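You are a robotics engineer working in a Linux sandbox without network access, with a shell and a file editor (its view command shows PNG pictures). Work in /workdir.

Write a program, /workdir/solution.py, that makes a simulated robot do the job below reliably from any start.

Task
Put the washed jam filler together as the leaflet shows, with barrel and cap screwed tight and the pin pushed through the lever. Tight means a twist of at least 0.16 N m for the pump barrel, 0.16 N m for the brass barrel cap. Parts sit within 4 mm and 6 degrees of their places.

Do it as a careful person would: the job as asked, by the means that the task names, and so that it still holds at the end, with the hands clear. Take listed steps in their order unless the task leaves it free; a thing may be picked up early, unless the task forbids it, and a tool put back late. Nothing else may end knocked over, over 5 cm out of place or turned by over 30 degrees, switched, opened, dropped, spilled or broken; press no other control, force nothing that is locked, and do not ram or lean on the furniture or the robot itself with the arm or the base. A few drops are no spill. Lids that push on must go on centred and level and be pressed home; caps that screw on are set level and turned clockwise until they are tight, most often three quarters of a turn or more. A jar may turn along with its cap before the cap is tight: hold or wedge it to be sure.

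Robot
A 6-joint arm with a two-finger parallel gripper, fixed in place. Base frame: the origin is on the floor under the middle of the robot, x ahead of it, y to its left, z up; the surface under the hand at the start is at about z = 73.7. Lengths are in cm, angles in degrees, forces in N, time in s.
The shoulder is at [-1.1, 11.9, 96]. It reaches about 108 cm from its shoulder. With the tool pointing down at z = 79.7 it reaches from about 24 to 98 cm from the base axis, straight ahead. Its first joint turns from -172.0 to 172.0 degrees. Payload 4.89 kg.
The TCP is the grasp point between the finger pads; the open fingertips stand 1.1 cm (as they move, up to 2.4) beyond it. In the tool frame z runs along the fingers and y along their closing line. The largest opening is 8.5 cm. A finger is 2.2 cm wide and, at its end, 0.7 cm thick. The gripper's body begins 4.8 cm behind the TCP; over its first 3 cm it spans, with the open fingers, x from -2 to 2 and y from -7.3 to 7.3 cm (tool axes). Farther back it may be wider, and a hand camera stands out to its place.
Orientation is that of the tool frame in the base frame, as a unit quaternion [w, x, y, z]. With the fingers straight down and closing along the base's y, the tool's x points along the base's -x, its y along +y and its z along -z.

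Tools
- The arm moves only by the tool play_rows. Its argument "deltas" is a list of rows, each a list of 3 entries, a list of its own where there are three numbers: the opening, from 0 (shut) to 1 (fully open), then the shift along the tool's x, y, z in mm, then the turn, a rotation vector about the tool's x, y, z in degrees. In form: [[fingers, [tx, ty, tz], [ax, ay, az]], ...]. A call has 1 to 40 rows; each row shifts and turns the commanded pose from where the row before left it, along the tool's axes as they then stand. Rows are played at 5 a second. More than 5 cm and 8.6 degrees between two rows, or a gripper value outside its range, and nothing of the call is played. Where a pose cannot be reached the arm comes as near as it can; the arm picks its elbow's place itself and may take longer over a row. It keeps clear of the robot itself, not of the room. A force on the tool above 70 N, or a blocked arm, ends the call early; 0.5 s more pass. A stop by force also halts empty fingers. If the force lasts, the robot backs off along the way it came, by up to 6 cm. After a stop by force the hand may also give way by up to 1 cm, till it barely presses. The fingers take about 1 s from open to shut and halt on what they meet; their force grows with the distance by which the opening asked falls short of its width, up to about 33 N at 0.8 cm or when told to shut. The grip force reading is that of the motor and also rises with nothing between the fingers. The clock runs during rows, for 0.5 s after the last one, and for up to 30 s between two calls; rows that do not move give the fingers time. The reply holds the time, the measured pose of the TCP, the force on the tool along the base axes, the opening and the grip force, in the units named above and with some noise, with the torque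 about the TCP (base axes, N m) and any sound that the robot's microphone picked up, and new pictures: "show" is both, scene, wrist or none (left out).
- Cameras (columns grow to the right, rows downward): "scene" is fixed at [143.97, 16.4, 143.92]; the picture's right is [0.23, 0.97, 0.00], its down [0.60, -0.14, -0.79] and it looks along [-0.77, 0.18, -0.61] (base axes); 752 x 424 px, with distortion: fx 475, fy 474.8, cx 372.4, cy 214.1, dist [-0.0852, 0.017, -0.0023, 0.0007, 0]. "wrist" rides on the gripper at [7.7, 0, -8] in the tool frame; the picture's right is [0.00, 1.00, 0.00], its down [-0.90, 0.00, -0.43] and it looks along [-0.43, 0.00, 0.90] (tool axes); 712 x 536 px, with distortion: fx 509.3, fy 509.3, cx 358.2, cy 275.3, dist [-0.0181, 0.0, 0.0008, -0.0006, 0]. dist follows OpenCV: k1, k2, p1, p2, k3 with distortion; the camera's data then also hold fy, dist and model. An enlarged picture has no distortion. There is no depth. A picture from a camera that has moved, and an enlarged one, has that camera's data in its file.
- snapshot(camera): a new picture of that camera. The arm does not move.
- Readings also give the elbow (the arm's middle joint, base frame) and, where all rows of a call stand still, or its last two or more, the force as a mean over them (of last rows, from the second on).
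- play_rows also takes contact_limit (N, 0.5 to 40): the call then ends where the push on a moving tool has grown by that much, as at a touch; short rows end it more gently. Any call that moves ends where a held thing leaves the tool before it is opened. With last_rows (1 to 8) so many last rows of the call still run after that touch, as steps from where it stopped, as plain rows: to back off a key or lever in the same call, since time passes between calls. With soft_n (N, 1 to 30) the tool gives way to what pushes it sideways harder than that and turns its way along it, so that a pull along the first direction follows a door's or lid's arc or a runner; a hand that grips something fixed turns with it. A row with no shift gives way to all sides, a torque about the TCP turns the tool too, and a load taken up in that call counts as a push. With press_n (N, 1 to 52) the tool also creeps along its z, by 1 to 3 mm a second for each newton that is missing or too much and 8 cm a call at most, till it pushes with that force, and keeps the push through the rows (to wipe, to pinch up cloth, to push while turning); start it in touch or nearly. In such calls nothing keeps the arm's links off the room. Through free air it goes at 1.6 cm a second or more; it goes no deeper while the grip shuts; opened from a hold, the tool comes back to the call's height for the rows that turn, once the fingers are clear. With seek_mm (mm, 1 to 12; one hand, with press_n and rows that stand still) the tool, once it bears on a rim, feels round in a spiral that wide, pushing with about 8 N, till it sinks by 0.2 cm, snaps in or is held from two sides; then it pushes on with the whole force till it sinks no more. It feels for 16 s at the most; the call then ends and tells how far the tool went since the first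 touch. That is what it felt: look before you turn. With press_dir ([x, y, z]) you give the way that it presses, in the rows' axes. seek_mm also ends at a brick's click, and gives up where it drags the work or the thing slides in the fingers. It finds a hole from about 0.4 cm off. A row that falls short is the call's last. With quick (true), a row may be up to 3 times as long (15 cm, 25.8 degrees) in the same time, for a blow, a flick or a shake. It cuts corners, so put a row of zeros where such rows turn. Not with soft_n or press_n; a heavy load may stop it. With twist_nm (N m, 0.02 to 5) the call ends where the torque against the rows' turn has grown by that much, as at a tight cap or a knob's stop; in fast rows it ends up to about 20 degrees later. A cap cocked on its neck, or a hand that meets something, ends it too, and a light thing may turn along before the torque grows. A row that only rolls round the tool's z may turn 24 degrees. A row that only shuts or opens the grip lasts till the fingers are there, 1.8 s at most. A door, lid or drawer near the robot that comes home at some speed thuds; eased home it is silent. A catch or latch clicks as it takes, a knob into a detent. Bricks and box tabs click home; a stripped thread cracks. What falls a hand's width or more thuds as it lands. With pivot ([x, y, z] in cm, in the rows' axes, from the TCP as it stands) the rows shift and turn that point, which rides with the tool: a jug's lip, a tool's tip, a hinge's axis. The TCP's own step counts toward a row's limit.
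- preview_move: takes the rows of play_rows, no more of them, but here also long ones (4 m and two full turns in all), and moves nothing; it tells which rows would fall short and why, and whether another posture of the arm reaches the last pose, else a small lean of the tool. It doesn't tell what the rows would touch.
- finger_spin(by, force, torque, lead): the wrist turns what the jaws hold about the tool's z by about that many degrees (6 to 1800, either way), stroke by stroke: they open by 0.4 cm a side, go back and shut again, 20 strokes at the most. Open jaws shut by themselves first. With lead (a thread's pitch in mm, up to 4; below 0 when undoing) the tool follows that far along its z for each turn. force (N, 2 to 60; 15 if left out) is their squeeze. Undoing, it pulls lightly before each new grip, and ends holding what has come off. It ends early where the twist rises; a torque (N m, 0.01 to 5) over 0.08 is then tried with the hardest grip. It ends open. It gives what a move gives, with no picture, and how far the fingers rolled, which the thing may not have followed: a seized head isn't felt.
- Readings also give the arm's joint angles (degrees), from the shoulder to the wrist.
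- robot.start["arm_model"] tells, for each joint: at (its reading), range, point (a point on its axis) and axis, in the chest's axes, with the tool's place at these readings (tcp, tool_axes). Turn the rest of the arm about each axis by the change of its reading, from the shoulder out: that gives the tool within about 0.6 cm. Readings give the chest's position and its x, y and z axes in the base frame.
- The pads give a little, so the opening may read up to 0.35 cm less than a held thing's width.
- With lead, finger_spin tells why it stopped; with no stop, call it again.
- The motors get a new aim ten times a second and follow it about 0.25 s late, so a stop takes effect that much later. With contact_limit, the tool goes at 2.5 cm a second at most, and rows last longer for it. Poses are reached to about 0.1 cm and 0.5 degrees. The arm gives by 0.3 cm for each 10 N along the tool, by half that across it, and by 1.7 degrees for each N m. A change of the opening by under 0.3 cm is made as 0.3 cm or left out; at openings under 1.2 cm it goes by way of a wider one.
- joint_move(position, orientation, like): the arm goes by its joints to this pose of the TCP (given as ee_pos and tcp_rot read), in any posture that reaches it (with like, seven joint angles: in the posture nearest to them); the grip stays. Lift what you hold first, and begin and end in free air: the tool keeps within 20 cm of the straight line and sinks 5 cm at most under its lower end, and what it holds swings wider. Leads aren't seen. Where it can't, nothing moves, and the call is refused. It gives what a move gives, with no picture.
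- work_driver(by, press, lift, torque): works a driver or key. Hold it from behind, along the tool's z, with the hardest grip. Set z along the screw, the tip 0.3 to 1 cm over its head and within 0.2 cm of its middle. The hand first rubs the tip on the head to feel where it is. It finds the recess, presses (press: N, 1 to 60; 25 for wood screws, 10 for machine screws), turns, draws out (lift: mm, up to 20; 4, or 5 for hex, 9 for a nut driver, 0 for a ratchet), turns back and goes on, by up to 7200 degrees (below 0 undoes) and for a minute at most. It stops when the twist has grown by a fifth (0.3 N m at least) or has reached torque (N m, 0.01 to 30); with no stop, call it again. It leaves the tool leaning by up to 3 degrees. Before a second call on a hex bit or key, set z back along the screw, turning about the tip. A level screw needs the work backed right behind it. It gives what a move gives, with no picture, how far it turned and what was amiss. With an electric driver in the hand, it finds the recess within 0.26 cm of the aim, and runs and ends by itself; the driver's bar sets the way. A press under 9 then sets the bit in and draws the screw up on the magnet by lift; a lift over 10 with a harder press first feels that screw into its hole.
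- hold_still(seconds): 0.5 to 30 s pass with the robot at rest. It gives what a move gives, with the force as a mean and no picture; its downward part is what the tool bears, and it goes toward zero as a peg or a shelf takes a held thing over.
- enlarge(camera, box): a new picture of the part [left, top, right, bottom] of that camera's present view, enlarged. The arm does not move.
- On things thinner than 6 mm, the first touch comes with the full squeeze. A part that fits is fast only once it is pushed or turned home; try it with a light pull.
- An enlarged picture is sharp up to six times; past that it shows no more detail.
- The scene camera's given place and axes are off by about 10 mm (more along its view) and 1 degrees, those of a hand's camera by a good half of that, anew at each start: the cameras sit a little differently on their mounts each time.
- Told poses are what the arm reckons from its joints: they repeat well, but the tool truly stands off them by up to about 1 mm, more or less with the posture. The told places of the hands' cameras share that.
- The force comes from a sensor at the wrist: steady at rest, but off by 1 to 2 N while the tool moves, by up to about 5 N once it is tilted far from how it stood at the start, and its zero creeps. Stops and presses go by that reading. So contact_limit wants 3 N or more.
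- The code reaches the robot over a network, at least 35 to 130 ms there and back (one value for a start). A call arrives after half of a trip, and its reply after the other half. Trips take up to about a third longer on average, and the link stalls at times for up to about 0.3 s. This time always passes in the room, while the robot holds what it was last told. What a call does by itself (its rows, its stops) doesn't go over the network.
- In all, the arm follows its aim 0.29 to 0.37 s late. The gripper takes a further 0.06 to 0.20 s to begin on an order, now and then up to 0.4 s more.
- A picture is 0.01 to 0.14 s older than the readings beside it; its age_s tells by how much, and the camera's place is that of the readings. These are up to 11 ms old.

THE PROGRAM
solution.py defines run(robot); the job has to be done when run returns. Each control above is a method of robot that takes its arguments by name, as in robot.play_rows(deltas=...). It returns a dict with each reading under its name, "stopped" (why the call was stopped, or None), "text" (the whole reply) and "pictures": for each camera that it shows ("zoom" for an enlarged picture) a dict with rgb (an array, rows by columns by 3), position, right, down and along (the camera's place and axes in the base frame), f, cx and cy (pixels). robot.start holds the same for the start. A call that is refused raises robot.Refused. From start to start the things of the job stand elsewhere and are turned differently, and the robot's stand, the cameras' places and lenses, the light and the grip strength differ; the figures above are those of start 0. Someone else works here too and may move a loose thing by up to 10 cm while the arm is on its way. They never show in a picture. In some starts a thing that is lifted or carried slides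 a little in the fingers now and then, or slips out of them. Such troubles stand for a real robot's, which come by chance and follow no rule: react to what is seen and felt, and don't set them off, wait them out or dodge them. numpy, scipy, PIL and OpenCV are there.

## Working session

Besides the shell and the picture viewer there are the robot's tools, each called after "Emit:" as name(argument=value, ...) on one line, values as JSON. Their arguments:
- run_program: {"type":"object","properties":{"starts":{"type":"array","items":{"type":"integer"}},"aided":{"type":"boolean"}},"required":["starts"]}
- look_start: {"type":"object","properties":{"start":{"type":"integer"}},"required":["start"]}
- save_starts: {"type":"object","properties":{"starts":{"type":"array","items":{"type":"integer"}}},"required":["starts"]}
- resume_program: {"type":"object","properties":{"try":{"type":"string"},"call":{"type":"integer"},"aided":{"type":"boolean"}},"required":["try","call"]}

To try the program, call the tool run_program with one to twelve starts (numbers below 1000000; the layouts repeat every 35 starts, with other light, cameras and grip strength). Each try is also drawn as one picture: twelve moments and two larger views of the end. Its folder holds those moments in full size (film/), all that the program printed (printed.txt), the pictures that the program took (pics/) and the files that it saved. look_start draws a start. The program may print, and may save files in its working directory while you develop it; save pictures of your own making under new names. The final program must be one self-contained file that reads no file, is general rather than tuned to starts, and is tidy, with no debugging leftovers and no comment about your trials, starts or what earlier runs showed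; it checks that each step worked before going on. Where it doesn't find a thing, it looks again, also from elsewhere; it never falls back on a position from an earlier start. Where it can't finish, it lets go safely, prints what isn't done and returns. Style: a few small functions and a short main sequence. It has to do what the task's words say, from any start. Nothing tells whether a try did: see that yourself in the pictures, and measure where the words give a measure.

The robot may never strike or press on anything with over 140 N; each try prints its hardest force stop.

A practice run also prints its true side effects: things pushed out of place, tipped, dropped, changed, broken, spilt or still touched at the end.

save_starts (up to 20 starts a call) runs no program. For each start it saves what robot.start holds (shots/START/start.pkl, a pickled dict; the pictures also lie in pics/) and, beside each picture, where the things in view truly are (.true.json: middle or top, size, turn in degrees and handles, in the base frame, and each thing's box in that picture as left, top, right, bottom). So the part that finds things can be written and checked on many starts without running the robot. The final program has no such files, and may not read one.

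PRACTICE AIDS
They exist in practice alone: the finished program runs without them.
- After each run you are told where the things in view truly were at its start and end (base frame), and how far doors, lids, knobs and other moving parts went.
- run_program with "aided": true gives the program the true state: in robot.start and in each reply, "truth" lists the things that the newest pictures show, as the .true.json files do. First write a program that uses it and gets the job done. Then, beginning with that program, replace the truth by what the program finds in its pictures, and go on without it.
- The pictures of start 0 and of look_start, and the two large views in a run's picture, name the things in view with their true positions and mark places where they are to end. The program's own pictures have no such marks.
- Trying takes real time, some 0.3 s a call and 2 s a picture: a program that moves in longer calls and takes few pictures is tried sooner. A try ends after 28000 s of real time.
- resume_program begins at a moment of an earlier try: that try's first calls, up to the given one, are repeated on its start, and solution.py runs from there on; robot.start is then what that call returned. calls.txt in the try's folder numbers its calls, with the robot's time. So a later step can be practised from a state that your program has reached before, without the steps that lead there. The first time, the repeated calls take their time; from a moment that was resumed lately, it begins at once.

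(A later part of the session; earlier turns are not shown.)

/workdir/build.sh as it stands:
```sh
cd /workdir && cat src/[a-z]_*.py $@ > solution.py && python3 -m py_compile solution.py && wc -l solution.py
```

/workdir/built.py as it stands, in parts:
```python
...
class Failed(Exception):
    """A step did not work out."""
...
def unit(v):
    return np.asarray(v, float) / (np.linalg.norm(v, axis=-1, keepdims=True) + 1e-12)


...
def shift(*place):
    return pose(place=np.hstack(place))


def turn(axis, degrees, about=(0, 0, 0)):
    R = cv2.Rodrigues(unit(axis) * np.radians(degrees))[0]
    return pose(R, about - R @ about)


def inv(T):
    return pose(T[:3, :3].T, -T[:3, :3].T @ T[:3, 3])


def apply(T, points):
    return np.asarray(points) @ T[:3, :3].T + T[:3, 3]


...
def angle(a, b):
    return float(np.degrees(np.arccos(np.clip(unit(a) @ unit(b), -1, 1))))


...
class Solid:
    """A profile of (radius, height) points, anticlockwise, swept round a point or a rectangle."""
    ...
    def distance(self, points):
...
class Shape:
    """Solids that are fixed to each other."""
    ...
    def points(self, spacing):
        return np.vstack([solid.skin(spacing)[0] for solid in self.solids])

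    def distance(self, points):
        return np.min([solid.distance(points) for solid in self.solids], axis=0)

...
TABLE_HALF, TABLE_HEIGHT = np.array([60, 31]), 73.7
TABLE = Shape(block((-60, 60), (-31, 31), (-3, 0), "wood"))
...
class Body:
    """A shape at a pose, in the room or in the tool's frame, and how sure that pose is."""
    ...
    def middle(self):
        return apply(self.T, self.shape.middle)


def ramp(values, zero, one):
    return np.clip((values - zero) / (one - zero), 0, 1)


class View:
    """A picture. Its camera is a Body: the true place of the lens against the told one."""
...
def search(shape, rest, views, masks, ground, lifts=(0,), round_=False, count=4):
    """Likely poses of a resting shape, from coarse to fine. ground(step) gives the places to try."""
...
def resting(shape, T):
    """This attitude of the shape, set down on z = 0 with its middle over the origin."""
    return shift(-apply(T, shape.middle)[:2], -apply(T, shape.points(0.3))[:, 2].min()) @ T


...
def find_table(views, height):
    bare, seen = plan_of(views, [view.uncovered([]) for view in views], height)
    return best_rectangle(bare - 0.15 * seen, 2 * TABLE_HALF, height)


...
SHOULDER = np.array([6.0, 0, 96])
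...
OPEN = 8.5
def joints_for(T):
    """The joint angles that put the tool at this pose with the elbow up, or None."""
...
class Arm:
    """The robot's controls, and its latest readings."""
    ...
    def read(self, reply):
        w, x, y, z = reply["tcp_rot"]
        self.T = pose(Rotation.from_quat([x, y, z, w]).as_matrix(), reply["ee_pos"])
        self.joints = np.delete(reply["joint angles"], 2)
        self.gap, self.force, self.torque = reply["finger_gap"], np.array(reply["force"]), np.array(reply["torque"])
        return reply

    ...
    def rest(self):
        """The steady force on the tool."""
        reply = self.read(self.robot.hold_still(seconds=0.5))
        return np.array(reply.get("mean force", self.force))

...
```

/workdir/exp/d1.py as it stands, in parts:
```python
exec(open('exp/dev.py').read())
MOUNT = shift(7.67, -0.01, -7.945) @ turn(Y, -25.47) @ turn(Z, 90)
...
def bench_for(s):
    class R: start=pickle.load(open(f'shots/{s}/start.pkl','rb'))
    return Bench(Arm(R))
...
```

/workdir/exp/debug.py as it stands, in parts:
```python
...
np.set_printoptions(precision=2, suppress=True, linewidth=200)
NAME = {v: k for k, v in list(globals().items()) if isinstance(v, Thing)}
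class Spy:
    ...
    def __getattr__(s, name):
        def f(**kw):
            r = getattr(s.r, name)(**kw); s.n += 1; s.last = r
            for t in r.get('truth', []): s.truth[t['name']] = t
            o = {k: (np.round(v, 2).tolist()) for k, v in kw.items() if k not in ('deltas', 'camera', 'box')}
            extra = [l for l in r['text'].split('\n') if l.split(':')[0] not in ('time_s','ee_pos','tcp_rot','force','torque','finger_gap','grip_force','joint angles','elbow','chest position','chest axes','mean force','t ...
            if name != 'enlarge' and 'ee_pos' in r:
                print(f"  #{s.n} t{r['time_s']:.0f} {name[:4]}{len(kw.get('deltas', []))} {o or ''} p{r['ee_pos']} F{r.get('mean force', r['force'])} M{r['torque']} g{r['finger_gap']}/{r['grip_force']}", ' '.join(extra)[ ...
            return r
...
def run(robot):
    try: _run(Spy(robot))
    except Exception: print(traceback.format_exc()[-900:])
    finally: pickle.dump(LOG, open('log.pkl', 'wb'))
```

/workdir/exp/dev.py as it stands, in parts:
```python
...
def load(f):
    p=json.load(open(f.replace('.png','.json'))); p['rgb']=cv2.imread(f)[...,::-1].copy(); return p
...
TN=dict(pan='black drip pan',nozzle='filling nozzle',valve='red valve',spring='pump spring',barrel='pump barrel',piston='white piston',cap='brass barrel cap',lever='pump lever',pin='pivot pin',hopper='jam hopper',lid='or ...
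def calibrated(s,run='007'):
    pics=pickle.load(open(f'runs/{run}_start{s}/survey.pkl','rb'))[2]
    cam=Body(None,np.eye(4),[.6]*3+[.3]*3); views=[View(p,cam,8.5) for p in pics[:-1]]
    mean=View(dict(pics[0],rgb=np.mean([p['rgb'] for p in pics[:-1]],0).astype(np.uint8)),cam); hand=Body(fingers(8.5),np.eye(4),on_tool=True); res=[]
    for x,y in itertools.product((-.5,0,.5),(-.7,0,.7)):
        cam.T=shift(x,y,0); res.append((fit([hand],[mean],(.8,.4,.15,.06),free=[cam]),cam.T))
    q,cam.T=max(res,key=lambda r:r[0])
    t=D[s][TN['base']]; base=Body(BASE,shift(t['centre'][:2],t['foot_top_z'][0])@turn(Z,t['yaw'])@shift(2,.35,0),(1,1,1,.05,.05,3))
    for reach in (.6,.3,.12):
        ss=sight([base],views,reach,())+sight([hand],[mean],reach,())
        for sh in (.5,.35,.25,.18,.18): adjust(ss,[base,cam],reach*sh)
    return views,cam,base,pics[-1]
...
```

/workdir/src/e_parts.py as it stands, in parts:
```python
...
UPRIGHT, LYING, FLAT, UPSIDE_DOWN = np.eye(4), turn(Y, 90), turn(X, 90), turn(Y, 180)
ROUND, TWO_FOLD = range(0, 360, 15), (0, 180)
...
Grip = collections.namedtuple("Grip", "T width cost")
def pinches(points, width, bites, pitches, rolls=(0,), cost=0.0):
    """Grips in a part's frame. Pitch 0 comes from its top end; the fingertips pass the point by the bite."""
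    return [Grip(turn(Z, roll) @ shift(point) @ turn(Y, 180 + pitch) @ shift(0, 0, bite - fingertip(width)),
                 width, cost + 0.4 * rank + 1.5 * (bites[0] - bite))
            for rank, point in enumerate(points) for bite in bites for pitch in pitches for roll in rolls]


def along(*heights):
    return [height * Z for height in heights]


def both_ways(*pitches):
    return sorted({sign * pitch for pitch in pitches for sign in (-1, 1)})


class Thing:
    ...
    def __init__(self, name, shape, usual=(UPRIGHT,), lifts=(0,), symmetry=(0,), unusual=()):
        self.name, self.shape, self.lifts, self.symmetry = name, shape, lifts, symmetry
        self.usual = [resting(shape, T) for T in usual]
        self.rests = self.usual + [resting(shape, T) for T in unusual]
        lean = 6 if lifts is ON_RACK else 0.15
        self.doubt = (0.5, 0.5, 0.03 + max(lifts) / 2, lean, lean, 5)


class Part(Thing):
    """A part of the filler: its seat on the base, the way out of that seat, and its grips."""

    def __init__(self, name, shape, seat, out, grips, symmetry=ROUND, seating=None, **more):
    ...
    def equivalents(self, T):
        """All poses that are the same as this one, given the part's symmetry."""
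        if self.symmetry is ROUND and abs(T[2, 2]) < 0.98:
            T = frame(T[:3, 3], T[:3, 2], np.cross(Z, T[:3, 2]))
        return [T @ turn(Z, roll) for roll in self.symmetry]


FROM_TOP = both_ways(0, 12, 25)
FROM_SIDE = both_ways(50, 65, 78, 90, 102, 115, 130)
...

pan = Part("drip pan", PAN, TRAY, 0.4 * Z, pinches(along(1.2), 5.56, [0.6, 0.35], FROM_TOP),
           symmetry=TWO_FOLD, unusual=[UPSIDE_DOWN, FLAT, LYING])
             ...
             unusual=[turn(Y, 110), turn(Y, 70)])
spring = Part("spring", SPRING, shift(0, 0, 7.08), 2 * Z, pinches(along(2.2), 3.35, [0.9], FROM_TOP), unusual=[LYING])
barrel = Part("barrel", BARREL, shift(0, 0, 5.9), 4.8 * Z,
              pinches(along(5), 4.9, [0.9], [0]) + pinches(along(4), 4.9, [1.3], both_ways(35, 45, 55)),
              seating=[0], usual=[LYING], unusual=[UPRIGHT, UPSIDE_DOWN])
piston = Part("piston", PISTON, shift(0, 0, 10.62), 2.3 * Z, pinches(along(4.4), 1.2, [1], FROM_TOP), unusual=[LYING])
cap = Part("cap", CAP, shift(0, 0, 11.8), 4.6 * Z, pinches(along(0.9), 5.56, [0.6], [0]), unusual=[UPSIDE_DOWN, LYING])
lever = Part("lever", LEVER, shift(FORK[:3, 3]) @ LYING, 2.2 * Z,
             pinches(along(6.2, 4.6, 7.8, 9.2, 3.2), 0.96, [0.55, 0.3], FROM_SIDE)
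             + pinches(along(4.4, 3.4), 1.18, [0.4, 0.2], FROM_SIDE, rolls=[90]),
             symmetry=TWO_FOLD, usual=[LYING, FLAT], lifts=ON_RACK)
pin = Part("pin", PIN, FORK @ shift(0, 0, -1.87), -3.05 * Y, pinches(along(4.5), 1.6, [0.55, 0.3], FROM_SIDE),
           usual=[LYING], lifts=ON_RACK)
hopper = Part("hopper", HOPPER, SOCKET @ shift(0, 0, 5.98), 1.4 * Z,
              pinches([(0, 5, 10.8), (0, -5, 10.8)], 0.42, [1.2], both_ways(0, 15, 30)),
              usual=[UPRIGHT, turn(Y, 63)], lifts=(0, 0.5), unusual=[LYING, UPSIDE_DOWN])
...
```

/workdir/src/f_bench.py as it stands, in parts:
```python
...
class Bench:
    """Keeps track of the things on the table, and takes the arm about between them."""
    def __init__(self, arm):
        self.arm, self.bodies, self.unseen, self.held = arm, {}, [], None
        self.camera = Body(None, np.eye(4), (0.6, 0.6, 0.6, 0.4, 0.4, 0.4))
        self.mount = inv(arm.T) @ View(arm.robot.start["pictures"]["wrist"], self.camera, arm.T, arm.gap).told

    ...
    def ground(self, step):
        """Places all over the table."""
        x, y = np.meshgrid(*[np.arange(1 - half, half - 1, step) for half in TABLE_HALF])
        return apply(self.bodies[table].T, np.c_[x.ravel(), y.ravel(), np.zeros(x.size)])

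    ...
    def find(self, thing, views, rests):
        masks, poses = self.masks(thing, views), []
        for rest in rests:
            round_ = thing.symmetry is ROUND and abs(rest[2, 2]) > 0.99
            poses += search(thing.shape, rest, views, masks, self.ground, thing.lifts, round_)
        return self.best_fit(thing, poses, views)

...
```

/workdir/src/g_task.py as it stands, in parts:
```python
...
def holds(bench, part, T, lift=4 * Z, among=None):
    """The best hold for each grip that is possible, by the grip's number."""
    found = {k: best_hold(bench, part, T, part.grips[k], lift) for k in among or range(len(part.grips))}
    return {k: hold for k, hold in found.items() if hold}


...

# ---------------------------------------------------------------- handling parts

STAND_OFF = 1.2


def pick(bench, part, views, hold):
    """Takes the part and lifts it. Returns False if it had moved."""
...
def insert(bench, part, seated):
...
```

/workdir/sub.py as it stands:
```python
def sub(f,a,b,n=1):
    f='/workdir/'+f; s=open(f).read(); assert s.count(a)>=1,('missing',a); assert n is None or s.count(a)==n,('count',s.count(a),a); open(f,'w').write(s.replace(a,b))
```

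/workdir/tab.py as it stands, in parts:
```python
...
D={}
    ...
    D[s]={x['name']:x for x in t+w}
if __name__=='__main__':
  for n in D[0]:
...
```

```bash
cd /workdir && python3 - <<'E'
from sub import sub
s=open('src/g_task.py').read(); j=s.index('\n\n# ---------------------------------------------------------------- handling parts')
open('src/h_task.py','w').write(s[j:].replace('STAND_OFF = 1.2\n\n\n',''))
import os; os.remove('src/g_task.py')
sub('src/e_parts.py','[0.6, 0.35], FROM_TOP),','[0.6, 0.35], FROM_TOP, rolls=[90])\n           + pinches(along(1.2), 7.18, [0.6], FROM_TOP, cost=1.5),')
sub('src/e_parts.py','pinches(along(0.9), 5.56, [0.6], [0]), unusual','pinches(along(0.9), 5.56, [0.6, 0.3, 0], FROM_TOP),\n           seating=1, unusual')
sub('src/e_parts.py','seating=[0]','seating=1')
sub('src/e_parts.py','    return sorted({sign * pitch for pitch in pitches for sign in (-1, 1)})','    return sorted({sign * pitch for pitch in pitches for sign in (-1, 1)}, key=abs)')
sub('src/e_parts.py','both_ways(0, 12, 25)','both_ways(0, 12, 24, 36)')
sub('src/e_parts.py','both_ways(35, 45, 55))','both_ways(25, 35, 45, 55, 70, 90, 110, 135))')
sub('src/e_parts.py','''-3.05 * Y, pinches(along(4.5), 1.6, [0.55, 0.3], FROM_SIDE),
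           usual''','''-3.05 * Y,
           pinches(along(4.5), 1.6, [0.55, 0.3, 0.1], FROM_SIDE)
           + [Grip(shift(0, 0, 2.69) @ FLAT @ grip.T, 5.38, 1) for grip in pinches(along(0), 5.38, [0.1], [0])],
           seating=-1, usual''')
sub('src/e_parts.py','''FROM_SIDE, rolls=[90]),
             symmetry=TWO_FOLD,''','''FROM_SIDE, rolls=[90])
             + pinches(along(7), 1.2, [0.1], both_ways(70, 110), rolls=both_ways(20, 70), cost=2),
             seating=-16, symmetry=TWO_FOLD,''')
E
cat > src/g_plan.py <<'E'


# ---------------------------------------------------------------- choosing grips

Hold = collections.namedtuple("Hold", "cost tool opening grip")
BACK_OFF = 5.0  # how far before a grip the hand comes to rest
STAND_OFF = 1.2  # how far before its seat's mouth a part comes to rest


class Station:
    """A pose of a part, and the ways in which the hand can take or leave it there."""

    def __init__(self, bench, part, T, lift=3 * Z, count=None):
        self.bench, self.part, self.T, self.lift = bench, part, T, lift
        self.options, self.holds = collections.defaultdict(list), {}
        for same, (k, grip) in itertools.product(part.equivalents(T), enumerate(part.grips[:count])):
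            tool = same @ grip.T
            joints = joints_for(tool) if tool[2, 2] < (-0.4 if part.symmetry is ROUND else 0.1) else None
            if joints is not None:
                strain = (joints[5] / 170) ** 2 + ramp(joints[2], 35, 14) + ramp(abs(joints[4] - 90), 40, 70)
                self.options[k].append((grip.cost / 2 + angle(tool[:3, 2], -Z) / 25 + strain, tool))
        self.least = {k: min(ease for ease, _ in options) for k, options in self.options.items()}

    def tightness(self, tool, width, opening):
        """How near the hand comes to other things as it grips, lifts, and comes or goes empty."""
        others = [body for thing, body in self.bench.bodies.items() if thing is not self.part]
        stages = [(tool, width, others), (tool, opening, others + [Body(self.part.shape, self.T)]),
                  (shift(self.lift) @ tool, width, others), (tool @ shift(0, 0, -BACK_OFF), opening, others),
                  (shift(self.lift / 2) @ tool, width, others), (tool @ shift(0, 0, -2), opening, others)]
        cost = 0
        for place, gap, bodies in stages:
            joints = joints_for(place)
            gaps = [0] if joints is None else self.bench.gaps(joints, gap, bodies)
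            if min(gaps) < 0.1:
                return np.inf
            cost = max(cost, 2 * np.sum(ramp(gaps, 1.2, 0) ** 4))
        return cost

    def hold(self, k):
        """The best hold with the part's grip number k."""
        if k not in self.holds:
            grip = self.part.grips[k]
            best = Hold(np.inf, None, None, grip)
            for ease, tool in sorted(self.options[k], key=lambda option: option[0]):
                for slack, risk in ((2.0, 0), (1.2, 0.3), (0.7, 0.8)):
                    if ease + risk < best.cost - 0.3:
                        opening = min(max(grip.width + slack, 1.5), OPEN)
                        cost = ease + risk + self.tightness(tool, grip.width, opening)
                        best = Hold(cost, tool, opening, grip) if cost < best.cost else best
            self.holds[k] = best
        return self.holds[k]

    def move_to(self, goal, limit=50):
        """The cost and the two holds of the best move to another station, if it costs under the limit."""
        best = (np.inf, None, None)
        for least, k in sorted((self.least[k] + goal.least[k], k) for k in self.least if k in goal.least):
            if least < limit - 0.5 and self.least[k] + goal.hold(k).cost < limit:
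                cost = self.hold(k).cost + goal.hold(k).cost
                if cost < limit:
                    limit, best = cost, (cost, self.hold(k), goal.hold(k))
        return best


def free_spots(bench, part):
    """Places on the table with room round them, the handiest first."""
    places = bench.ground(3)
    inside = np.min(TABLE_HALF - np.abs(apply(inv(bench.bodies[table].T), places)[:, :2]), axis=1)
    room = np.min([inside] + [body.shape.distance(apply(inv(body.T), places)) for body in bench.others(part)], axis=0)
    stretch = np.abs(np.linalg.norm((places - SHOULDER)[:, :2], axis=1) - 68)
    cost = (np.maximum(0, 12 - room) + np.maximum(0, stretch - 10) / 3 + 99 * (room < part.shape.radius + 0.5)
            + np.linalg.norm(places - bench.bodies[part].middle, axis=1) / 12)
    for _ in range(4):
        best = np.argmin(cost)
        if cost[best] < 99:
            yield places[best]
        cost[np.linalg.norm(places - places[best], axis=1) < 10] = 99


def plan_move(bench, part):
    """Holds to take the part and to leave it, and the pose to set it down in if it needs a new grip first."""
    home = bench.bodies[base].T
    start = Station(bench, part, bench.bodies[part].T)
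    seat = Station(bench, part, home @ part.seat, home[:3, :3] @ (part.out + STAND_OFF * unit(part.out)), part.seating)
    cost, taking, leaving = start.move_to(seat)
    best = (cost, taking, leaving, None)
    for spot in free_spots(bench, part):
        if best[0] < 8 or best[3] is not None:
            break
        stops = [Station(bench, part, shift(spot) @ turn(Z, yaw) @ rest) for rest in part.rests
                 for yaw in ([0] if part.is_round(rest) else range(0, 360, 45))]
        onward = {stop: 4 + stop.move_to(seat)[0] for stop in stops}
        for _ in range(3):
            for stop in sorted(stops, key=onward.get):
                cost, taking, leaving = start.move_to(stop, min(best[0], 50) - onward[stop])
                if taking:
                    best = (cost + onward[stop], taking, leaving, stop.T)
            if best[1]:
                break
            onward = {stop: min(onward[stop], *(4 + stop.move_to(via, 50 - onward[via])[0] + onward[via] for via in stops))
                      for stop in stops}
    if not best[1]:
        raise Failed(f"there is no way to grip the {part.name}")
    return best[1:]
E
python3 - <<'E'
import sys; sys.path.insert(0,'/workdir')
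from sub import sub
sub('src/e_parts.py','''lean, lean, 5)
''','''lean, lean, 5)

    def is_round(self, rest):
        """Whether it looks the same from all sides in this attitude."""
        return self.symmetry is ROUND and abs(rest[2, 2]) > 0.98
''')
sub('src/f_bench.py','''            round_ = thing.symmetry is ROUND and abs(rest[2, 2]) > 0.99
            poses += search(thing.shape, rest, views, masks, self.ground, thing.lifts, round_)''','''            poses += search(thing.shape, rest, views, masks, self.ground, thing.lifts, thing.is_round(rest))''')
E
cat > exp/p1.py <<'E'
exec(open('exp/dev.py').read())
def truth_bench(s):
    class R: start=pickle.load(open(f'shots/{s}/start.pkl','rb'))
    B=Bench(Arm(R)); z=D[s][TN['base']]['foot_top_z'][0]
    B.bodies[table]=Body(TABLE,find_table([View(R.start['pictures']['scene'],Body(None,np.eye(4)),B.arm.T,8.5)],z))
    for n,tn in TN.items():
        t=D[s].get(tn); th=globals()[n]
        if not t: continue
        A=turn(Z,t['yaw'])
        if n in('pin','nozzle'): A=turn(Z,t['yaw']-90)@LYING
        if n in('barrel','lever'): A=A@LYING@turn(Z,90*(n=='lever' and t['tilt']>60))
        if n=='hopper' and t['tilt']>30: A=turn(Z,t['yaw']-90)@turn(Y,63)
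        T=shift(t['centre'][:2],z+(0 if t['foot_top_z'][0]<z+.3 else t['foot_top_z'][0]-z))@resting(th.shape,A)
        B.bodies[th]=Body(th.shape,T)
    return B
if __name__=='__main__':
  for s in map(int,sys.argv[1:]):
    B=truth_bench(s); print('\n',s,end=': ')
    for part in [pan, nozzle, valve, spring, barrel, piston, cap, lever, pin, hopper, lid]:
        t=time.time()
        try:
            r=plan_move(B,part)
            if r[0].cost+r[1].cost>3 or r[2] is not None or time.time()-t>6: print(part.name,f'{time.time()-t:.0f}s', *[f'c{h.cost:.1f} t{angle(h.tool[:3,2],-Z):.0f}' for h in r[:2]], 'STOP' if r[2] is not None else '',end=' | ',flush=True)
        except Exception as e: print(part.name,f'{time.time()-t:.0f}s',repr(e),end=' | ')
        B.bodies.pop(part,0); home=B.bodies[base]
        home.shape = Shape(*home.shape.solids, *[Solid(s.profile, s.colour, s.half, part.seat @ s.at, False) for s in part.shape.solids])
E
./build.sh exp/debug.py
export OMP_NUM_THREADS=1 OPENBLAS_NUM_THREADS=1; (python3 exp/p1.py 0 1 2 3 4 5 6 7 8 9 > /tmp/a.txt 2>&1 &  python3 exp/p1.py 10 11 12 13 14 15 16 17 18 19 > /tmp/b.txt 2>&1; wait); cat /tmp/a.txt /tmp/b.txt
```

```text
1362 solution.py

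 0: barrel 0s c1.9 t45 c2.2 t45 STOP | 
 1: barrel 1s c0.0 t0 c0.2 t0 STOP | cap 1s c2.0 t24 c1.7 t24 STOP | 
 2: barrel 1s c0.0 t0 c0.0 t0 STOP | 
 3: nozzle 1s c2.9 t15 c0.4 t0  | barrel 0s c1.5 t35 c2.2 t55 STOP | pin 15s Failed('there is no way to grip the pin') | 
 4: barrel 0s c1.4 t35 c2.2 t55 STOP | 
 5: barrel 0s c1.8 t45 c2.3 t45 STOP | lever 53s Failed('there is no way to grip the lever') | pin 36s Failed('there is no way to grip the pin') | 
 6: barrel 0s c2.3 t35 c2.2 t55 STOP | 
 7: nozzle 3s c2.0 t12 c2.8 t19  | barrel 0s c2.4 t55 c1.4 t35 STOP | 
 8: barrel 0s c2.3 t55 c1.8 t35 STOP | lever 47s Failed('there is no way to grip the lever') | pin 19s Failed('there is no way to grip the pin') | 
 9: barrel 1s c0.1 t0 c0.0 t0 STOP | 
 10: barrel 0s c0.0 t0 c0.1 t0 STOP | 
 11: barrel 0s c2.2 t55 c1.6 t35 STOP | pin 36s Failed('there is no way to grip the pin') | 
 12: barrel 0s c2.1 t45 c1.8 t45 STOP | lever 50s Failed('there is no way to grip the lever') | pin 34s Failed('there is no way to grip the pin') | 
 13: barrel 0s c2.5 t35 c2.6 t55 STOP | lever 0s c2.1 t25 c1.9 t25  | 
 14: nozzle 5s c3.5 t15 c1.8 t15  | barrel 0s c1.7 t35 c2.5 t55 STOP | lever 52s Failed('there is no way to grip the lever') | pin 16s Failed('there is no way to grip the pin') | 
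 15: barrel 1s c3.7 t45 c2.6 t45 STOP | pin 2s c2.1 t15 c1.5 t0  | 
 16: nozzle 70s Failed('there is no way to grip the nozzle') | barrel 0s c1.5 t35 c2.3 t55 STOP | pin 2s c2.5 t15 c0.8 t0  | 
 17: barrel 1s c0.6 t0 c0.0 t0 STOP | pin 4s c1.6 t15 c0.6 t0 STOP | 
 18: barrel 0s c1.5 t35 c2.2 t55 STOP | lever 55s Failed('there is no way to grip the lever') | 
 19: nozzle 4s c2.2 t25 c2.6 t25  | barrel 0s c2.1 t45 c1.9 t45 STOP | lever 0s c2.3 t25 c1.9 t25  | pin 1s c3.1 t15 c0.8 t0  | 
```

Emit:
run_program(starts=[0,15], aided=true)

```text
start 0: the program ran to its end; ended at 3 s after 2 calls; force stops 0; side effects: none; picture: runs/008_start0/film.png
truly, at the start (base frame, cm): jam filler base middle [72.3, 34.6, 82.9], turned 127.0 degrees; black drip pan middle [43.0, 67.5, 74.6], turned -149.0 degrees; filling nozzle middle [94.5, 27.6, 75.4], turned 121.0 degrees; red valve middle [55.0, 60.6, 75.3], turned -129.0 degrees; pump spring middle [38.0, 60.8, 75.5], turned -99.0 degrees; white piston middle [51.9, 34.8, 76.5], turned 46.0 degrees; pump lever middle [90.4, 14.5, 76.3], turned 125.0 degrees; pivot pin middle [89.3, -3.2, 74.5], turned -43.0 degrees; jam hopper middle [61.2, 8.8, 79.7], turned -87.0 degrees; orange hopper lid middle [75.3, -0.4, 75.4], turned 137.0 degrees; pump barrel middle [57.0, 44.9, 76.2], turned 106.0 degrees; brass barrel cap middle [67.9, 52.5, 74.6], turned -33.0 degrees; jam filler leaflet middle [29.3, 37.7, 87.0], turned 130.0 degrees
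truly, at the end (base frame, cm): jam filler base middle [72.3, 34.6, 82.9], turned 127.0 degrees; black drip pan middle [43.0, 67.5, 74.6], turned -149.0 degrees; filling nozzle middle [94.5, 27.6, 75.4], turned 121.0 degrees; red valve middle [55.0, 60.6, 75.3], turned -129.0 degrees; pump spring middle [38.0, 60.8, 75.5], turned -99.0 degrees; white piston middle [51.9, 34.8, 76.5], turned 46.0 degrees; pump lever middle [90.4, 14.5, 76.3], turned 125.0 degrees; pivot pin middle [89.3, -3.2, 74.5], turned -43.0 degrees; jam hopper middle [61.2, 8.8, 79.7], turned -87.0 degrees; orange hopper lid middle [75.3, -0.4, 75.4], turned 137.0 degrees; pump barrel middle [57.0, 44.9, 76.2], turned 106.0 degrees; brass barrel cap middle [67.9, 52.5, 74.6], turned -33.0 degrees; jam filler leaflet middle [29.3, 37.7, 87.0], turned 130.0 degrees
  #1 t2 play7  p[40.11, 33.65, 107.39] F[-0.82, 0.01, 0.26] M[-0.03, -0.06, 0.0] g8.5/0.0 joints allow a turn about the tool's z of: [160.0, -180.0]
: _run(Spy(robot))
         ~~~~^^^^^^^^^^^^
  File "solution.py", line 1309, in run
    bench.survey()
    ~~~~~~~~~~~~^^
  File "solution.py", line 1048, in survey
    views = self.sweep(8)
  File "solution.py", line 986, in sweep
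    views.append(self.look())
                 ~~~~~~~~~^^
  File "solution.py", line 1336, in w
    t = time.process_time(); r = f(*a, **k); w.t = time.process_time() - t
                                 ~^^^^^^^^^
  File "solution.py", line 948, in look
    picture = self.arm.picture("wrist")
  File "solution.py", line 776, in picture
    return self.read(self.robot.enlarge(camera=camera, box=box or [0, 0, width, height]))["pictures"]["zoom"]
           ~~~~~~~~~^^^^^^^^^^^^^^^^^^^^^^^^^^^^^^^^^^^^^^^^^^^^^^^^^^^^^^^^^^^^^^^^^^^^^
  File "solution.py", line 744, in read
    w, x, y, z = reply["tcp_rot"]
                 ~~~~~^^^^^^^^^^^
KeyError: 'tcp_rot'

start 15: the program ran to its end; ended at 2 s after 2 calls; force stops 0; side effects: none; picture: runs/008_start15/film.png
truly, at the start (base frame, cm): jam filler base middle [58.7, 33.6, 82.8], turned 141.0 degrees; black drip pan middle [34.0, 55.3, 74.5], turned -157.0 degrees; filling nozzle middle [88.1, 17.4, 75.3], turned 20.0 degrees; red valve middle [55.2, 60.0, 75.2], turned 131.0 degrees; pump spring middle [37.8, 65.0, 75.4], turned 85.0 degrees; white piston middle [38.9, 45.6, 76.5], turned -110.0 degrees; pump lever middle [64.8, -1.2, 74.6], turned -42.0 degrees; pivot pin middle [75.6, 30.9, 74.4], turned -69.0 degrees; jam hopper middle [64.2, 13.6, 80.1], turned 129.0 degrees; orange hopper lid middle [74.0, 3.0, 75.3], turned 133.0 degrees; pump barrel middle [36.8, 36.8, 76.1], turned -30.0 degrees; brass barrel cap middle [47.6, 48.3, 74.5], turned 78.0 degrees; jam filler leaflet middle [20.1, 34.4, 86.9], turned 132.0 degrees; green hopper stand middle [64.2, 13.6, 74.3], turned 129.0 degrees
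truly, at the end (base frame, cm): jam filler base middle [58.7, 33.6, 82.8], turned 141.0 degrees; black drip pan middle [34.0, 55.3, 74.5], turned -157.0 degrees; filling nozzle middle [88.1, 17.4, 75.3], turned 20.0 degrees; red valve middle [55.2, 60.0, 75.2], turned 131.0 degrees; pump spring middle [37.8, 65.0, 75.4], turned 85.0 degrees; white piston middle [38.9, 45.6, 76.5], turned -110.0 degrees; pump lever middle [64.8, -1.2, 74.6], turned -42.0 degrees; pivot pin middle [75.6, 30.9, 74.4], turned -69.0 degrees; jam hopper middle [64.2, 13.6, 80.1], turned 129.0 degrees; orange hopper lid middle [74.0, 3.0, 75.3], turned 133.0 degrees; pump barrel middle [36.8, 36.8, 76.1], turned -30.0 degrees; brass barrel cap middle [47.6, 48.3, 74.5], turned 78.0 degrees; jam filler leaflet middle [20.1, 34.4, 86.9], turned 132.0 degrees; green hopper stand middle [64.2, 13.6, 74.3], turned 129.0 degrees
  #1 t2 play6  p[43.99, 16.63, 107.34] F[-1.18, 0.25, -1.68] M[0.09, -0.13, -0.05] g8.52/0.0 joints allow a turn about the tool's z of: [170.0, -170.0]
: _run(Spy(robot))
         ~~~~^^^^^^^^^^^^
  File "solution.py", line 1309, in run
    bench.survey()
    ~~~~~~~~~~~~^^
  File "solution.py", line 1048, in survey
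    views = self.sweep(8)
  File "solution.py", line 986, in sweep
    views.append(self.look())
                 ~~~~~~~~~^^
  File "solution.py", line 1336, in w
    t = time.process_time(); r = f(*a, **k); w.t = time.process_time() - t
                                 ~^^^^^^^^^
  File "solution.py", line 948, in look
    picture = self.arm.picture("wrist")
  File "solution.py", line 776, in picture
    return self.read(self.robot.enlarge(camera=camera, box=box or [0, 0, width, height]))["pictures"]["zoom"]
           ~~~~~~~~~^^^^^^^^^^^^^^^^^^^^^^^^^^^^^^^^^^^^^^^^^^^^^^^^^^^^^^^^^^^^^^^^^^^^^
  File "solution.py", line 744, in read
    w, x, y, z = reply["tcp_rot"]
                 ~~~~~^^^^^^^^^^^
KeyError: 'tcp_rot'
```

```bash
cd /workdir && cat runs/008_start0/pics/002_zoom.json | tr -d ' \n'; ls runs/008_start0/pics; python3 - <<'E'
from sub import sub
sub('src/d_arm.py','self.read(self.robot.enlarge(camera=camera, box=box or [0, 0, width, height]))["pictures"]','self.robot.enlarge(camera=camera, box=box or [0, 0, width, height])["pictures"]')
sub('exp/debug.py',"NAME = {v","_out = open('log.txt', 'w'); _print = print\ndef print(*a, **k): _print(*a, **k, file=_out, flush=True)\nNAME = {v")
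sub('exp/debug.py',"'mean force','truth')]","'mean force','truth',\"joints allow a turn about the tool's z of\")]")
sub('exp/debug.py',"except Exception: print(traceback.format_exc()[-900:])","except Exception: print(traceback.format_exc()); _print(traceback.format_exc()[-200:])")
E
./build.sh exp/debug.py
```

```text
{"position":[35.52,31.98,117.26],"right":[-0.3396,0.9405,-0.0022],"down":[0.9315,0.3368,0.1372],"along":[0.1298,0.0445,-0.9905],"f":501.4,"cx":357.6,"cy":276.3,"age_s":0.044}000_scene.json
000_scene.png
000_wrist.json
000_wrist.png
002_zoom.json
002_zoom.png
1364 solution.py
```

Emit:
run_program(starts=[0], aided=true)

```text
start 0: the program ran to its end; ended at 286 s after 135 calls; force stops 0; side effects: none; picture: runs/009_start0/film.png
truly, at the start (base frame, cm): jam filler base middle [72.3, 34.6, 82.9], turned 127.0 degrees; black drip pan middle [43.0, 67.5, 74.6], turned -149.0 degrees; filling nozzle middle [94.5, 27.6, 75.4], turned 121.0 degrees; red valve middle [55.0, 60.6, 75.3], turned -129.0 degrees; pump spring middle [38.0, 60.8, 75.5], turned -99.0 degrees; white piston middle [51.9, 34.8, 76.5], turned 46.0 degrees; pump lever middle [90.4, 14.5, 76.3], turned 125.0 degrees; pivot pin middle [89.3, -3.2, 74.5], turned -43.0 degrees; jam hopper middle [61.2, 8.8, 79.7], turned -87.0 degrees; orange hopper lid middle [75.3, -0.4, 75.4], turned 137.0 degrees; pump barrel middle [57.0, 44.9, 76.2], turned 106.0 degrees; brass barrel cap middle [67.9, 52.5, 74.6], turned -33.0 degrees; jam filler leaflet middle [29.3, 37.7, 87.0], turned 130.0 degrees
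truly, at the end (base frame, cm): jam filler base middle [72.3, 34.6, 82.9], turned 127.0 degrees; black drip pan middle [78.8, 42.0, 75.8], turned 127.0 degrees; filling nozzle middle [77.5, 41.0, 78.1], turned 126.0 degrees; red valve middle [70.9, 36.0, 81.3], turned -161.0 degrees; pump spring middle [38.0, 60.8, 75.5], turned -98.0 degrees; white piston middle [51.9, 34.8, 76.5], turned 46.0 degrees; pump lever middle [90.4, 14.5, 76.3], turned 125.0 degrees; pivot pin middle [89.3, -3.2, 74.5], turned -43.0 degrees; jam hopper middle [61.2, 8.8, 79.7], turned -87.0 degrees; orange hopper lid middle [75.3, -0.4, 75.4], turned 137.0 degrees; pump barrel middle [57.0, 44.9, 76.2], turned 106.0 degrees; brass barrel cap middle [67.9, 52.5, 74.6], turned -33.0 degrees; jam filler leaflet middle [29.3, 37.7, 87.0], turned 130.0 degrees
() - t
                                 ~^^^^^^^^^
  File "solution.py", line 1304, in mount
    raise Failed(f"the {part.name} could not be fitted")
<run_path>.Failed: the spring could not be fitted
```

```bash
cd /workdir; grep -v "look$" runs/009_start0/log.txt | sed -n '11,12p;18,115p' | cut -c1-250
```

```text
 fit base 0.67 [72.21 34.5  83.02] z[-0.  0.  1.] [2, 4, 6, 8, 10, 12, 14, 16, 18, 20]
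 fit leaflet 0.88 [29.3  37.68 86.69] z[0. 0. 1.] [2, 4, 6, 8, 10, 12, 14, 16, 18, 20]
 camera [ 0.11  0.72 -0.4 ] [ 0.07  0.29 -0.14] hand [-0.09 -0.02 -0.03] base [70.86 36.   73.82] z[-0. -0.  1.] x[-0.6  0.8  0. ] [0.81, 0.71, 0.66, 0.78, 0.65]
 fit rack 0.72 [94.77 18.57 75.2 ] z[-0.   -0.01  1.  ] [2, 4, 6, 8, 10, 12, 14, 16, 18, 20]
 fit hopper 0.83 [61.13  8.78 79.79] z[0. 0. 1.] [2, 4, 6, 8, 10, 12, 14, 16, 18, 20]
 fit stand 0.90 [73.47 14.04 74.5 ] z[0. 0. 1.] [2, 4, 6, 8, 10, 12, 14, 16, 18, 20]
 fit lid 0.87 [75.23 -0.44 75.48] z[-0. -0.  1.] [2, 4, 6, 8, 10, 12, 14, 16, 18, 20]
 fit cap 0.90 [67.85 52.46 74.63] z[ 0. -0.  1.] [2, 4, 6, 8, 10, 12, 14, 16, 18, 20]
 fit pan 0.69 [42.96 67.47 74.69] z[ 0. -0.  1.] [2, 4, 6, 8, 10, 12, 14, 16, 18, 20]
 fit valve 0.69 [55.01 60.59 75.4 ] z[ 0. -0.  1.] [2, 4, 6, 8, 10, 12, 14, 16, 18, 20]
 fit lever 0.72 [90.28 14.61 76.34] z[-0.58  0.81 -0.  ] [2, 4, 6, 8, 10, 12, 14, 16, 18, 20]
 fit pin 0.66 [89.34 -3.15 74.58] z[-0.67 -0.74 -0.03] [2, 4, 6, 8, 10, 12, 14, 16, 18, 20]
 fit piston 0.69 [51.9  34.75 76.64] z[ 0. -0.  1.] [2, 4, 6, 8, 10, 12, 14, 16, 18, 20]
 fit barrel 0.57 [56.9  44.9  76.21] z[-0.29  0.96  0.  ] [2, 4, 6, 8, 10, 12, 14, 16, 18, 20]
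 fit nozzle 0.39 [94.46 27.62 75.65] z[0.86 0.51 0.02] [2, 4, 6, 8, 10, 12, 14, 16, 18, 20]
 fit spring 0.79 [38.04 60.74 75.55] z[ 0. -0.  1.] [2, 4, 6, 8, 10, 12, 14, 16, 18, 20]
== pan after call 30
  #31 t84 play17  p[42.16, 63.47, 87.52] F[-0.47, 0.78, -0.45] M[-0.03, -0.04, -0.01] g8.5/0.0 
  #33 t88 play17  p[39.39, 68.83, 87.54] F[0.63, 0.5, -0.14] M[-0.05, 0.08, -0.01] g8.5/0.1 
 fit pan 0.66 [42.98 67.44 74.64] z[ 0.01 -0.    1.  ] [32, 34]
 plan 0.1s cost 0.4 open 7.6 tilt 0 q[ 51.  51.  72. 124.  90. -69.] cost 0.4 open 7.6 tilt 0 q[ 21.  60.  52. 113.  90. -16.] grip [-0.   -0.    2.74] z[ 0.  0. -1.] x[-0. -1. -0.] 
  #35 t94 play22  p[42.99, 67.49, 81.51] F[-0.05, 0.69, 0.11] M[-0.08, 0.02, 0.0] g8.5/0.1 
  #36 t95 play3  p[42.99, 67.49, 81.51] F[0.05, 0.72, 0.24] M[-0.13, 0.03, 0.0] g7.63/0.0 
  #38 t98 play12 {'contact_limit': 8} p[42.96, 67.43, 76.39] F[0.1, 0.4, 0.1] M[-0.07, 0.03, 0.02] g7.63/0.0 
  #39 t100 play3  p[42.96, 67.43, 76.41] F[0.18, 0.32, 0.36] M[-0.03, 0.06, 0.03] g5.6/32.2 
   held 0.64 moved [-0.04  0.01  0.02] [ 0.22  0.33 -0.41]
  #41 t102 play6  p[42.99, 67.38, 80.44] F[-0.4, 0.0, -0.7] M[-0.01, -0.03, -0.02] g5.6/32.0 
  #42 t114 play40  p[71.07, 56.52, 90.01] F[0.1, 0.7, -0.7] M[-0.1, 0.04, 0.0] g5.6/32.4 
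  #43 t117 play9  p[78.86, 42.08, 79.21] F[0.21, 0.46, -0.59] M[-0.15, 0.02, 0.0] g5.6/32.3 
   held 0.61 moved [-0.11  0.01  0.01] [-0.01  0.5   0.01]
   base 0.73 moved [-0.01 -0.02  0.02] [-0.   -0.   -0.01]
  #45 t119 play3  p[78.82, 41.98, 78.41] F[0.0, 0.4, -0.2] M[-0.06, 0.01, 0.01] g5.6/32.6 
  #46 t121 play7 {'contact_limit': 5} p[78.78, 41.98, 77.64] F[2.4, 2.7, 1.1] M[0.01, 0.14, 0.05] g5.6/32.1 
  #47 t122 hold0 {'seconds': 0.5} p[78.79, 41.98, 77.64] F[1.97, 2.75, 0.97] M[-0.02, 0.09, 0.0] g5.6/32.1 
short 0.002218315399525373 [-0.01 -0.03 -0.  ]
  #49 t124 play3  p[78.75, 41.96, 77.51] F[0.69, 1.06, 0.22] M[-0.09, 0.07, 0.01] g7.59/0.1 
  #50 t126 play7  p[78.75, 41.91, 82.55] F[0.2, 0.8, -0.2] M[-0.11, 0.05, -0.01] g7.59/0.0 
  #51 t127 play3  p[78.75, 41.91, 82.54] F[0.14, 0.53, -0.33] M[-0.08, 0.04, -0.01] g8.47/0.0 
== nozzle after call 51
  #52 t130 play11  p[90.52, 26.23, 88.84] F[0.55, 0.42, -0.27] M[-0.06, 0.05, -0.01] g8.47/0.1 
  #54 t134 play15  p[87.48, 33.49, 85.96] F[1.7, 1.0, 0.0] M[-0.12, 0.25, -0.11] g8.47/0.0 
 fit nozzle 0.66 [94.56 27.54 75.47] z[0.86 0.51 0.01] [53, 55]
 plan 1.7s cost 1.7 open 4.3 tilt 12 q[  7.  66.  45. 123.  85. -23.] cost 2.0 open 4.3 tilt 12 q[ 19.  50.  74. 135.  86. -18.] grip [-1.82  0.    3.31] z[0.98 0.   0.21] x[ 0.21  0.   -0.98] 
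  #56 t141 play18  p[92.34, 26.21, 82.11] F[0.2, 0.6, -0.8] M[-0.09, 0.03, -0.01] g8.47/0.2 
  #57 t143 play3  p[92.33, 26.22, 82.12] F[0.29, 0.59, -0.61] M[-0.1, 0.05, -0.01] g4.27/0.1 
  #59 t146 play11 {'contact_limit': 8} p[93.24, 26.8, 77.29] F[0.1, 0.6, -0.4] M[-0.07, 0.02, 0.01] g4.27/0.0 
  #60 t148 play3  p[93.23, 26.8, 77.3] F[0.29, 0.46, -0.36] M[-0.04, -0.01, 0.0] g2.24/32.4 
   held 0.75 moved [-0.04  0.03 -0.07] [-0.   -0.13 -0.02]
  #62 t150 play6  p[93.22, 26.79, 81.24] F[0.0, 0.3, -1.2] M[-0.04, 0.0, -0.02] g2.24/32.3 
  #63 t154 play18  p[78.95, 42.17, 80.01] F[-0.1, 0.3, -0.9] M[-0.05, 0.0, 0.0] g2.24/32.3 
   held 0.73 moved [-0.01  0.03 -0.02] [0.02 0.07 0.07]
   base 0.77 moved [0.01 0.02 0.08] [ 0.   -0.   -0.04]
  #65 t156 play4  p[78.36, 41.65, 80.21] F[-0.1, 0.8, -1.5] M[-0.09, -0.02, -0.03] g2.24/32.6 
  #66 t161 play20 {'contact_limit': 5} p[76.27, 40.1, 80.21] F[3.8, 3.6, -2.0] M[-0.08, -0.03, -0.01] g2.24/32.5 
  #67 t162 hold0 {'seconds': 0.5} p[76.27, 40.1, 80.21] F[3.78, 3.53, -2.0] M[-0.06, 0.04, 0.0] g2.24/32.8 
short 0.0059211133594428145 [-0.   -0.   -0.05]
  #69 t164 play3  p[76.28, 40.09, 80.21] F[0.05, 0.79, -0.82] M[-0.1, 0.0, -0.02] g4.23/0.0 
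  #70 t166 play7  p[75.32, 39.35, 85.12] F[-0.1, 0.4, -1.1] M[-0.03, -0.02, -0.03] g4.27/0.2 
  #71 t168 play3  p[75.32, 39.36, 85.11] F[-0.07, 0.46, -1.04] M[-0.06, -0.01, -0.03] g8.5/0.1 
== valve after call 71
  #72 t171 play11  p[53.02, 59.0, 85.98] F[-0.32, 0.44, -0.36] M[-0.02, 0.0, -0.01] g8.5/0.0 
  #74 t175 play17  p[56.99, 58.96, 85.95] F[-0.68, 0.39, -0.17] M[-0.12, -0.08, 0.0] g8.5/0.0 
 fit valve 0.78 [54.99 60.64 75.41] z[ 0. -0.  1.] [73, 75]
 plan 0.1s cost 0.1 open 3.2 tilt 0 q[ 41.  51.  70. 121.  90.   3.] cost 0.3 open 3.2 tilt 0 q[ 19.  43.  77. 119.  90.  12.] grip [-0.    0.    4.24] z[ 0.  0. -1.] x[-1.  0. -0.] 
  #76 t180 play17  p[54.98, 60.59, 83.06] F[0.12, 0.29, -0.37] M[-0.02, 0.01, 0.01] g8.5/0.0 
  #77 t182 play3  p[54.98, 60.59, 83.07] F[0.04, 0.24, -0.36] M[-0.05, 0.05, 0.0] g3.18/0.0 
  #79 t185 play12 {'contact_limit': 8} p[54.97, 60.61, 78.02] F[-0.1, 0.6, -0.1] M[-0.09, 0.01, 0.02] g3.18/0.1 
  #80 t187 play3  p[54.97, 60.61, 78.03] F[-0.09, 0.55, -0.11] M[-0.07, -0.02, 0.03] g1.15/32.7 
   held 0.68 moved [-0.05 -0.01  0.01] [-0.01  0.12 -0.  ]
  #82 t189 play6  p[54.97, 60.6, 81.97] F[-0.2, 0.5, -0.5] M[-0.08, -0.03, -0.02] g1.15/32.5 
  #83 t193 play15  p[70.83, 36.02, 86.32] F[-0.1, 0.2, 0.0] M[-0.05, 0.0, 0.01] g1.15/32.9 
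   held 0.66 moved [-0.    0.05  0.03] [ 0.15  0.05 -0.  ]
   base 0.82 moved [0.04 0.02 0.01] [ 0.   -0.    0.01]
  #85 t194 play3  p[70.83, 35.93, 85.51] F[-0.2, 0.4, -0.4] M[-0.06, -0.03, 0.02] g1.15/32.9 
  #86 t198 play12 {'contact_limit': 5} p[70.83, 35.93, 84.04] F[0.1, 0.5, 3.1] M[-0.1, 0.09, 0.01] g1.15/32.5 
  #87 t199 hold0 {'seconds': 0.5} p[70.83, 35.93, 84.04] F[-0.1, 0.29, 2.82] M[-0.07, 0.07, 0.01] g1.15/32.8 
short 0.07456976479968161 [-0.03  0.02 -0.07]
  #89 t200 play3  p[70.83, 35.93, 83.88] F[0.04, 0.35, 0.26] M[-0.02, 0.04, 0.02] g3.15/0.0 
  #90 t202 play6  p[70.82, 35.94, 88.91] F[0.0, 0.2, -0.3] M[-0.03, 0.01, -0.01] g3.15/0.0 
  #91 t204 play3  p[70.81, 35.94, 88.92] F[0.22, 0.23, -0.49] M[-0.04, 0.05, -0.01] g8.5/0.0 
== spring after call 91
  #92 t208 play14  p[36.59, 58.23, 86.5] F[-0.56, 0.45, -0.35] M[-0.04, 0.0, -0.01] g8.5/0.0 
  #94 t212 play17  p[35.77, 62.65, 86.71] F[0.36, 0.36, -0.22] M[-0.04, 0.06, -0.01] g8.5/0.2 
 fit spring 0.79 [38.04 60.76 75.61] z[ 0. -0.  1.] [93, 95]
 plan 0.1s cost 0.0 open 5.3 tilt 0 q[ 51.  42.  90. 132.  90.  -1.] cost 0.1 open 5.3 tilt 0 q[ 19.  42.  76. 119.  90.  12.] grip [-0.    0.    3.53] z[ 0.  0. -1.] x[-1.  0. -0.] 
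  #96 t217 play16  p[38.11, 60.69, 82.33] F[0.08, 0.43, -0.39] M[-0.08, 0.01, 0.02] g8.5/0.0 
  #97 t219 play3  p[38.11, 60.69, 82.34] F[0.06, 0.44, -0.31] M[-0.08, 0.02, 0.02] g5.32/0.1 
  #99 t222 play11 {'contact_limit': 8} p[38.02, 60.74, 77.33] F[0.0, 0.5, -0.2] M[-0.09, 0.01, 0.02] g5.32/0.0 
  #100 t223 play3  p[37.99, 60.77, 77.35] F[-0.01, 0.58, -0.12] M[-0.08, -0.02, -0.01] g3.67/32.6 
  #101 t225 play3  p[37.99, 60.77, 77.34] F[-0.06, 0.61, -0.28] M[-0.11, -0.01, 0.0] g5.35/0.1 
  #102 t227 play4  p[38.05, 60.72, 82.39] F[-0.1, 0.7, 0.0] M[-0.11, 0.0, -0.02] g5.35/0.1 
  #103 t229 play5  p[36.57, 58.32, 86.74] F[-0.28, 0.28, -0.33] M[-0.05, -0.05, -0.02] g5.35/0.0 
  #105 t233 play17  p[35.89, 62.6, 86.7] F[0.27, 0.21, -0.11] M[-0.01, 0.05, -0.01] g5.35/0.0 
 fit spring 0.81 [38.02 60.79 75.63] z[ 0. -0.  1.] [104, 106]
 plan 0.1s cost 0.0 open 5.3 tilt 0 q[ 51.  42.  90. 132.  90.   6.] cost 0.1 open 5.3 tilt 0 q[ 19.  42.  76. 119.  90.  12.] grip [-0.    0.    3.53] z[ 0.  0. -1.] x[-1.  0. -0.] 
  #107 t237 play15  p[38.06, 60.79, 82.45] F[-0.32, 0.55, -0.28] M[-0.07, -0.02, 0.01] g5.35/0.0 
  #108 t238 play3  p[38.06, 60.79, 82.44] F[-0.36, 0.48, -0.47] M[-0.1, -0.01, 0.01] g5.35/0.0 
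  #110 t242 play12 {'contact_limit': 8} p[38.07, 60.81, 77.34] F[-0.1, 0.3, 0.0] M[-0.04, 0.0, 0.01] g5.35/0.0 
  #111 t243 play3  p[38.07, 60.81, 77.35] F[-0.26, 0.29, 0.06] M[-0.04, -0.04, 0.02] g3.64/32.4 
  #112 t245 play3  p[38.07, 60.82, 77.35] F[-0.28, 0.39, -0.06] M[-0.02, -0.03, 0.01] g5.35/0.0 
```

```bash
cd /workdir && python3 - <<'E'
from sub import sub
sub('src/e_parts.py','along(2.2), 3.35','along(2.2), 3.7')
E
./build.sh exp/debug.py; cat > /tmp/t.py <<'E'
__name__='x'
exec(open('exp/p1.py').read())
for s,part in ((3,pin),(5,pin),(5,lever),(8,pin),(8,lever),(11,pin),(12,pin),(14,pin),(14,lever),(16,nozzle),(12,lever),(18,lever)):
    B=truth_bench(s); b=B.bodies[part]; P=apply(b.T,part.shape.points(.3))
    st=Station(B,part,b.T); home=B.bodies[base].T
    seat = Station(B, part, home @ part.seat, home[:3, :3] @ (part.out + STAND_OFF * unit(part.out)), part.seating)
    print(s,part.name,'h',round(b.middle[2]-home[2,3],2),D[s][TN[part.name]]['foot_top_z'],home[2,3],{t.name:round(o.shape.distance(apply(inv(o.T),P)).min(),2) for t,o in B.bodies.items() if t in(rack,table)},'ik',len(st.least),'ok',sum(st.hold(k).cost<99 for k in st.least),'seat',len(seat.least),sum(seat.hold(k).cost<99 for k in seat.least), sum(seat.hold(k).cost<99 for k in seat.least if k>=140))
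E
python3 /tmp/t.py
```

```text
1364 solution.py
3 pin h 0.88 [74.0, 75.8] 74.0 {'table': np.float64(0.0)} ik 25 ok 0 seat 36 24 0
5 pin h 0.88 [73.5, 75.4] 73.60000000000001 {'table': np.float64(0.0)} ik 37 ok 0 seat 42 24 0
5 lever h 1.12 [73.7, 76.3] 73.60000000000001 {'table': np.float64(0.0)} ik 56 ok 0 seat 172 135 0
8 pin h 0.88 [74.0, 76.2] 74.2 {'table': np.float64(0.0)} ik 12 ok 0 seat 42 24 0
8 lever h 1.12 [74.3, 76.9] 74.2 {'table': np.float64(0.0)} ik 108 ok 0 seat 180 135 0
11 pin h 0.88 [73.6, 75.7] 73.80000000000001 {'table': np.float64(0.0)} ik 37 ok 0 seat 42 24 0
12 pin h 0.88 [73.9, 75.7] 73.9 {'table': np.float64(0.0)} ik 43 ok 0 seat 42 24 0
14 pin h 1.28 [74.5, 76.4] 74.0 {'table': np.float64(0.4)} ik 12 ok 0 seat 30 18 0
14 lever h 1.12 [73.9, 76.9] 74.0 {'table': np.float64(0.0)} ik 30 ok 0 seat 172 115 0
16 nozzle h 1.23 [74.8, 77.1] 74.7 {'table': np.float64(0.0)} ik 96 ok 0 seat 112 92 0
12 lever h 1.12 [73.6, 76.9] 73.9 {'table': np.float64(0.0)} ik 16 ok 4 seat 180 135 0
18 lever h 1.12 [72.7, 75.4] 73.10000000000001 {'table': np.float64(0.0), 'drying rack': np.float64(1.65)} ik 80 ok 26 seat 180 135 0
```

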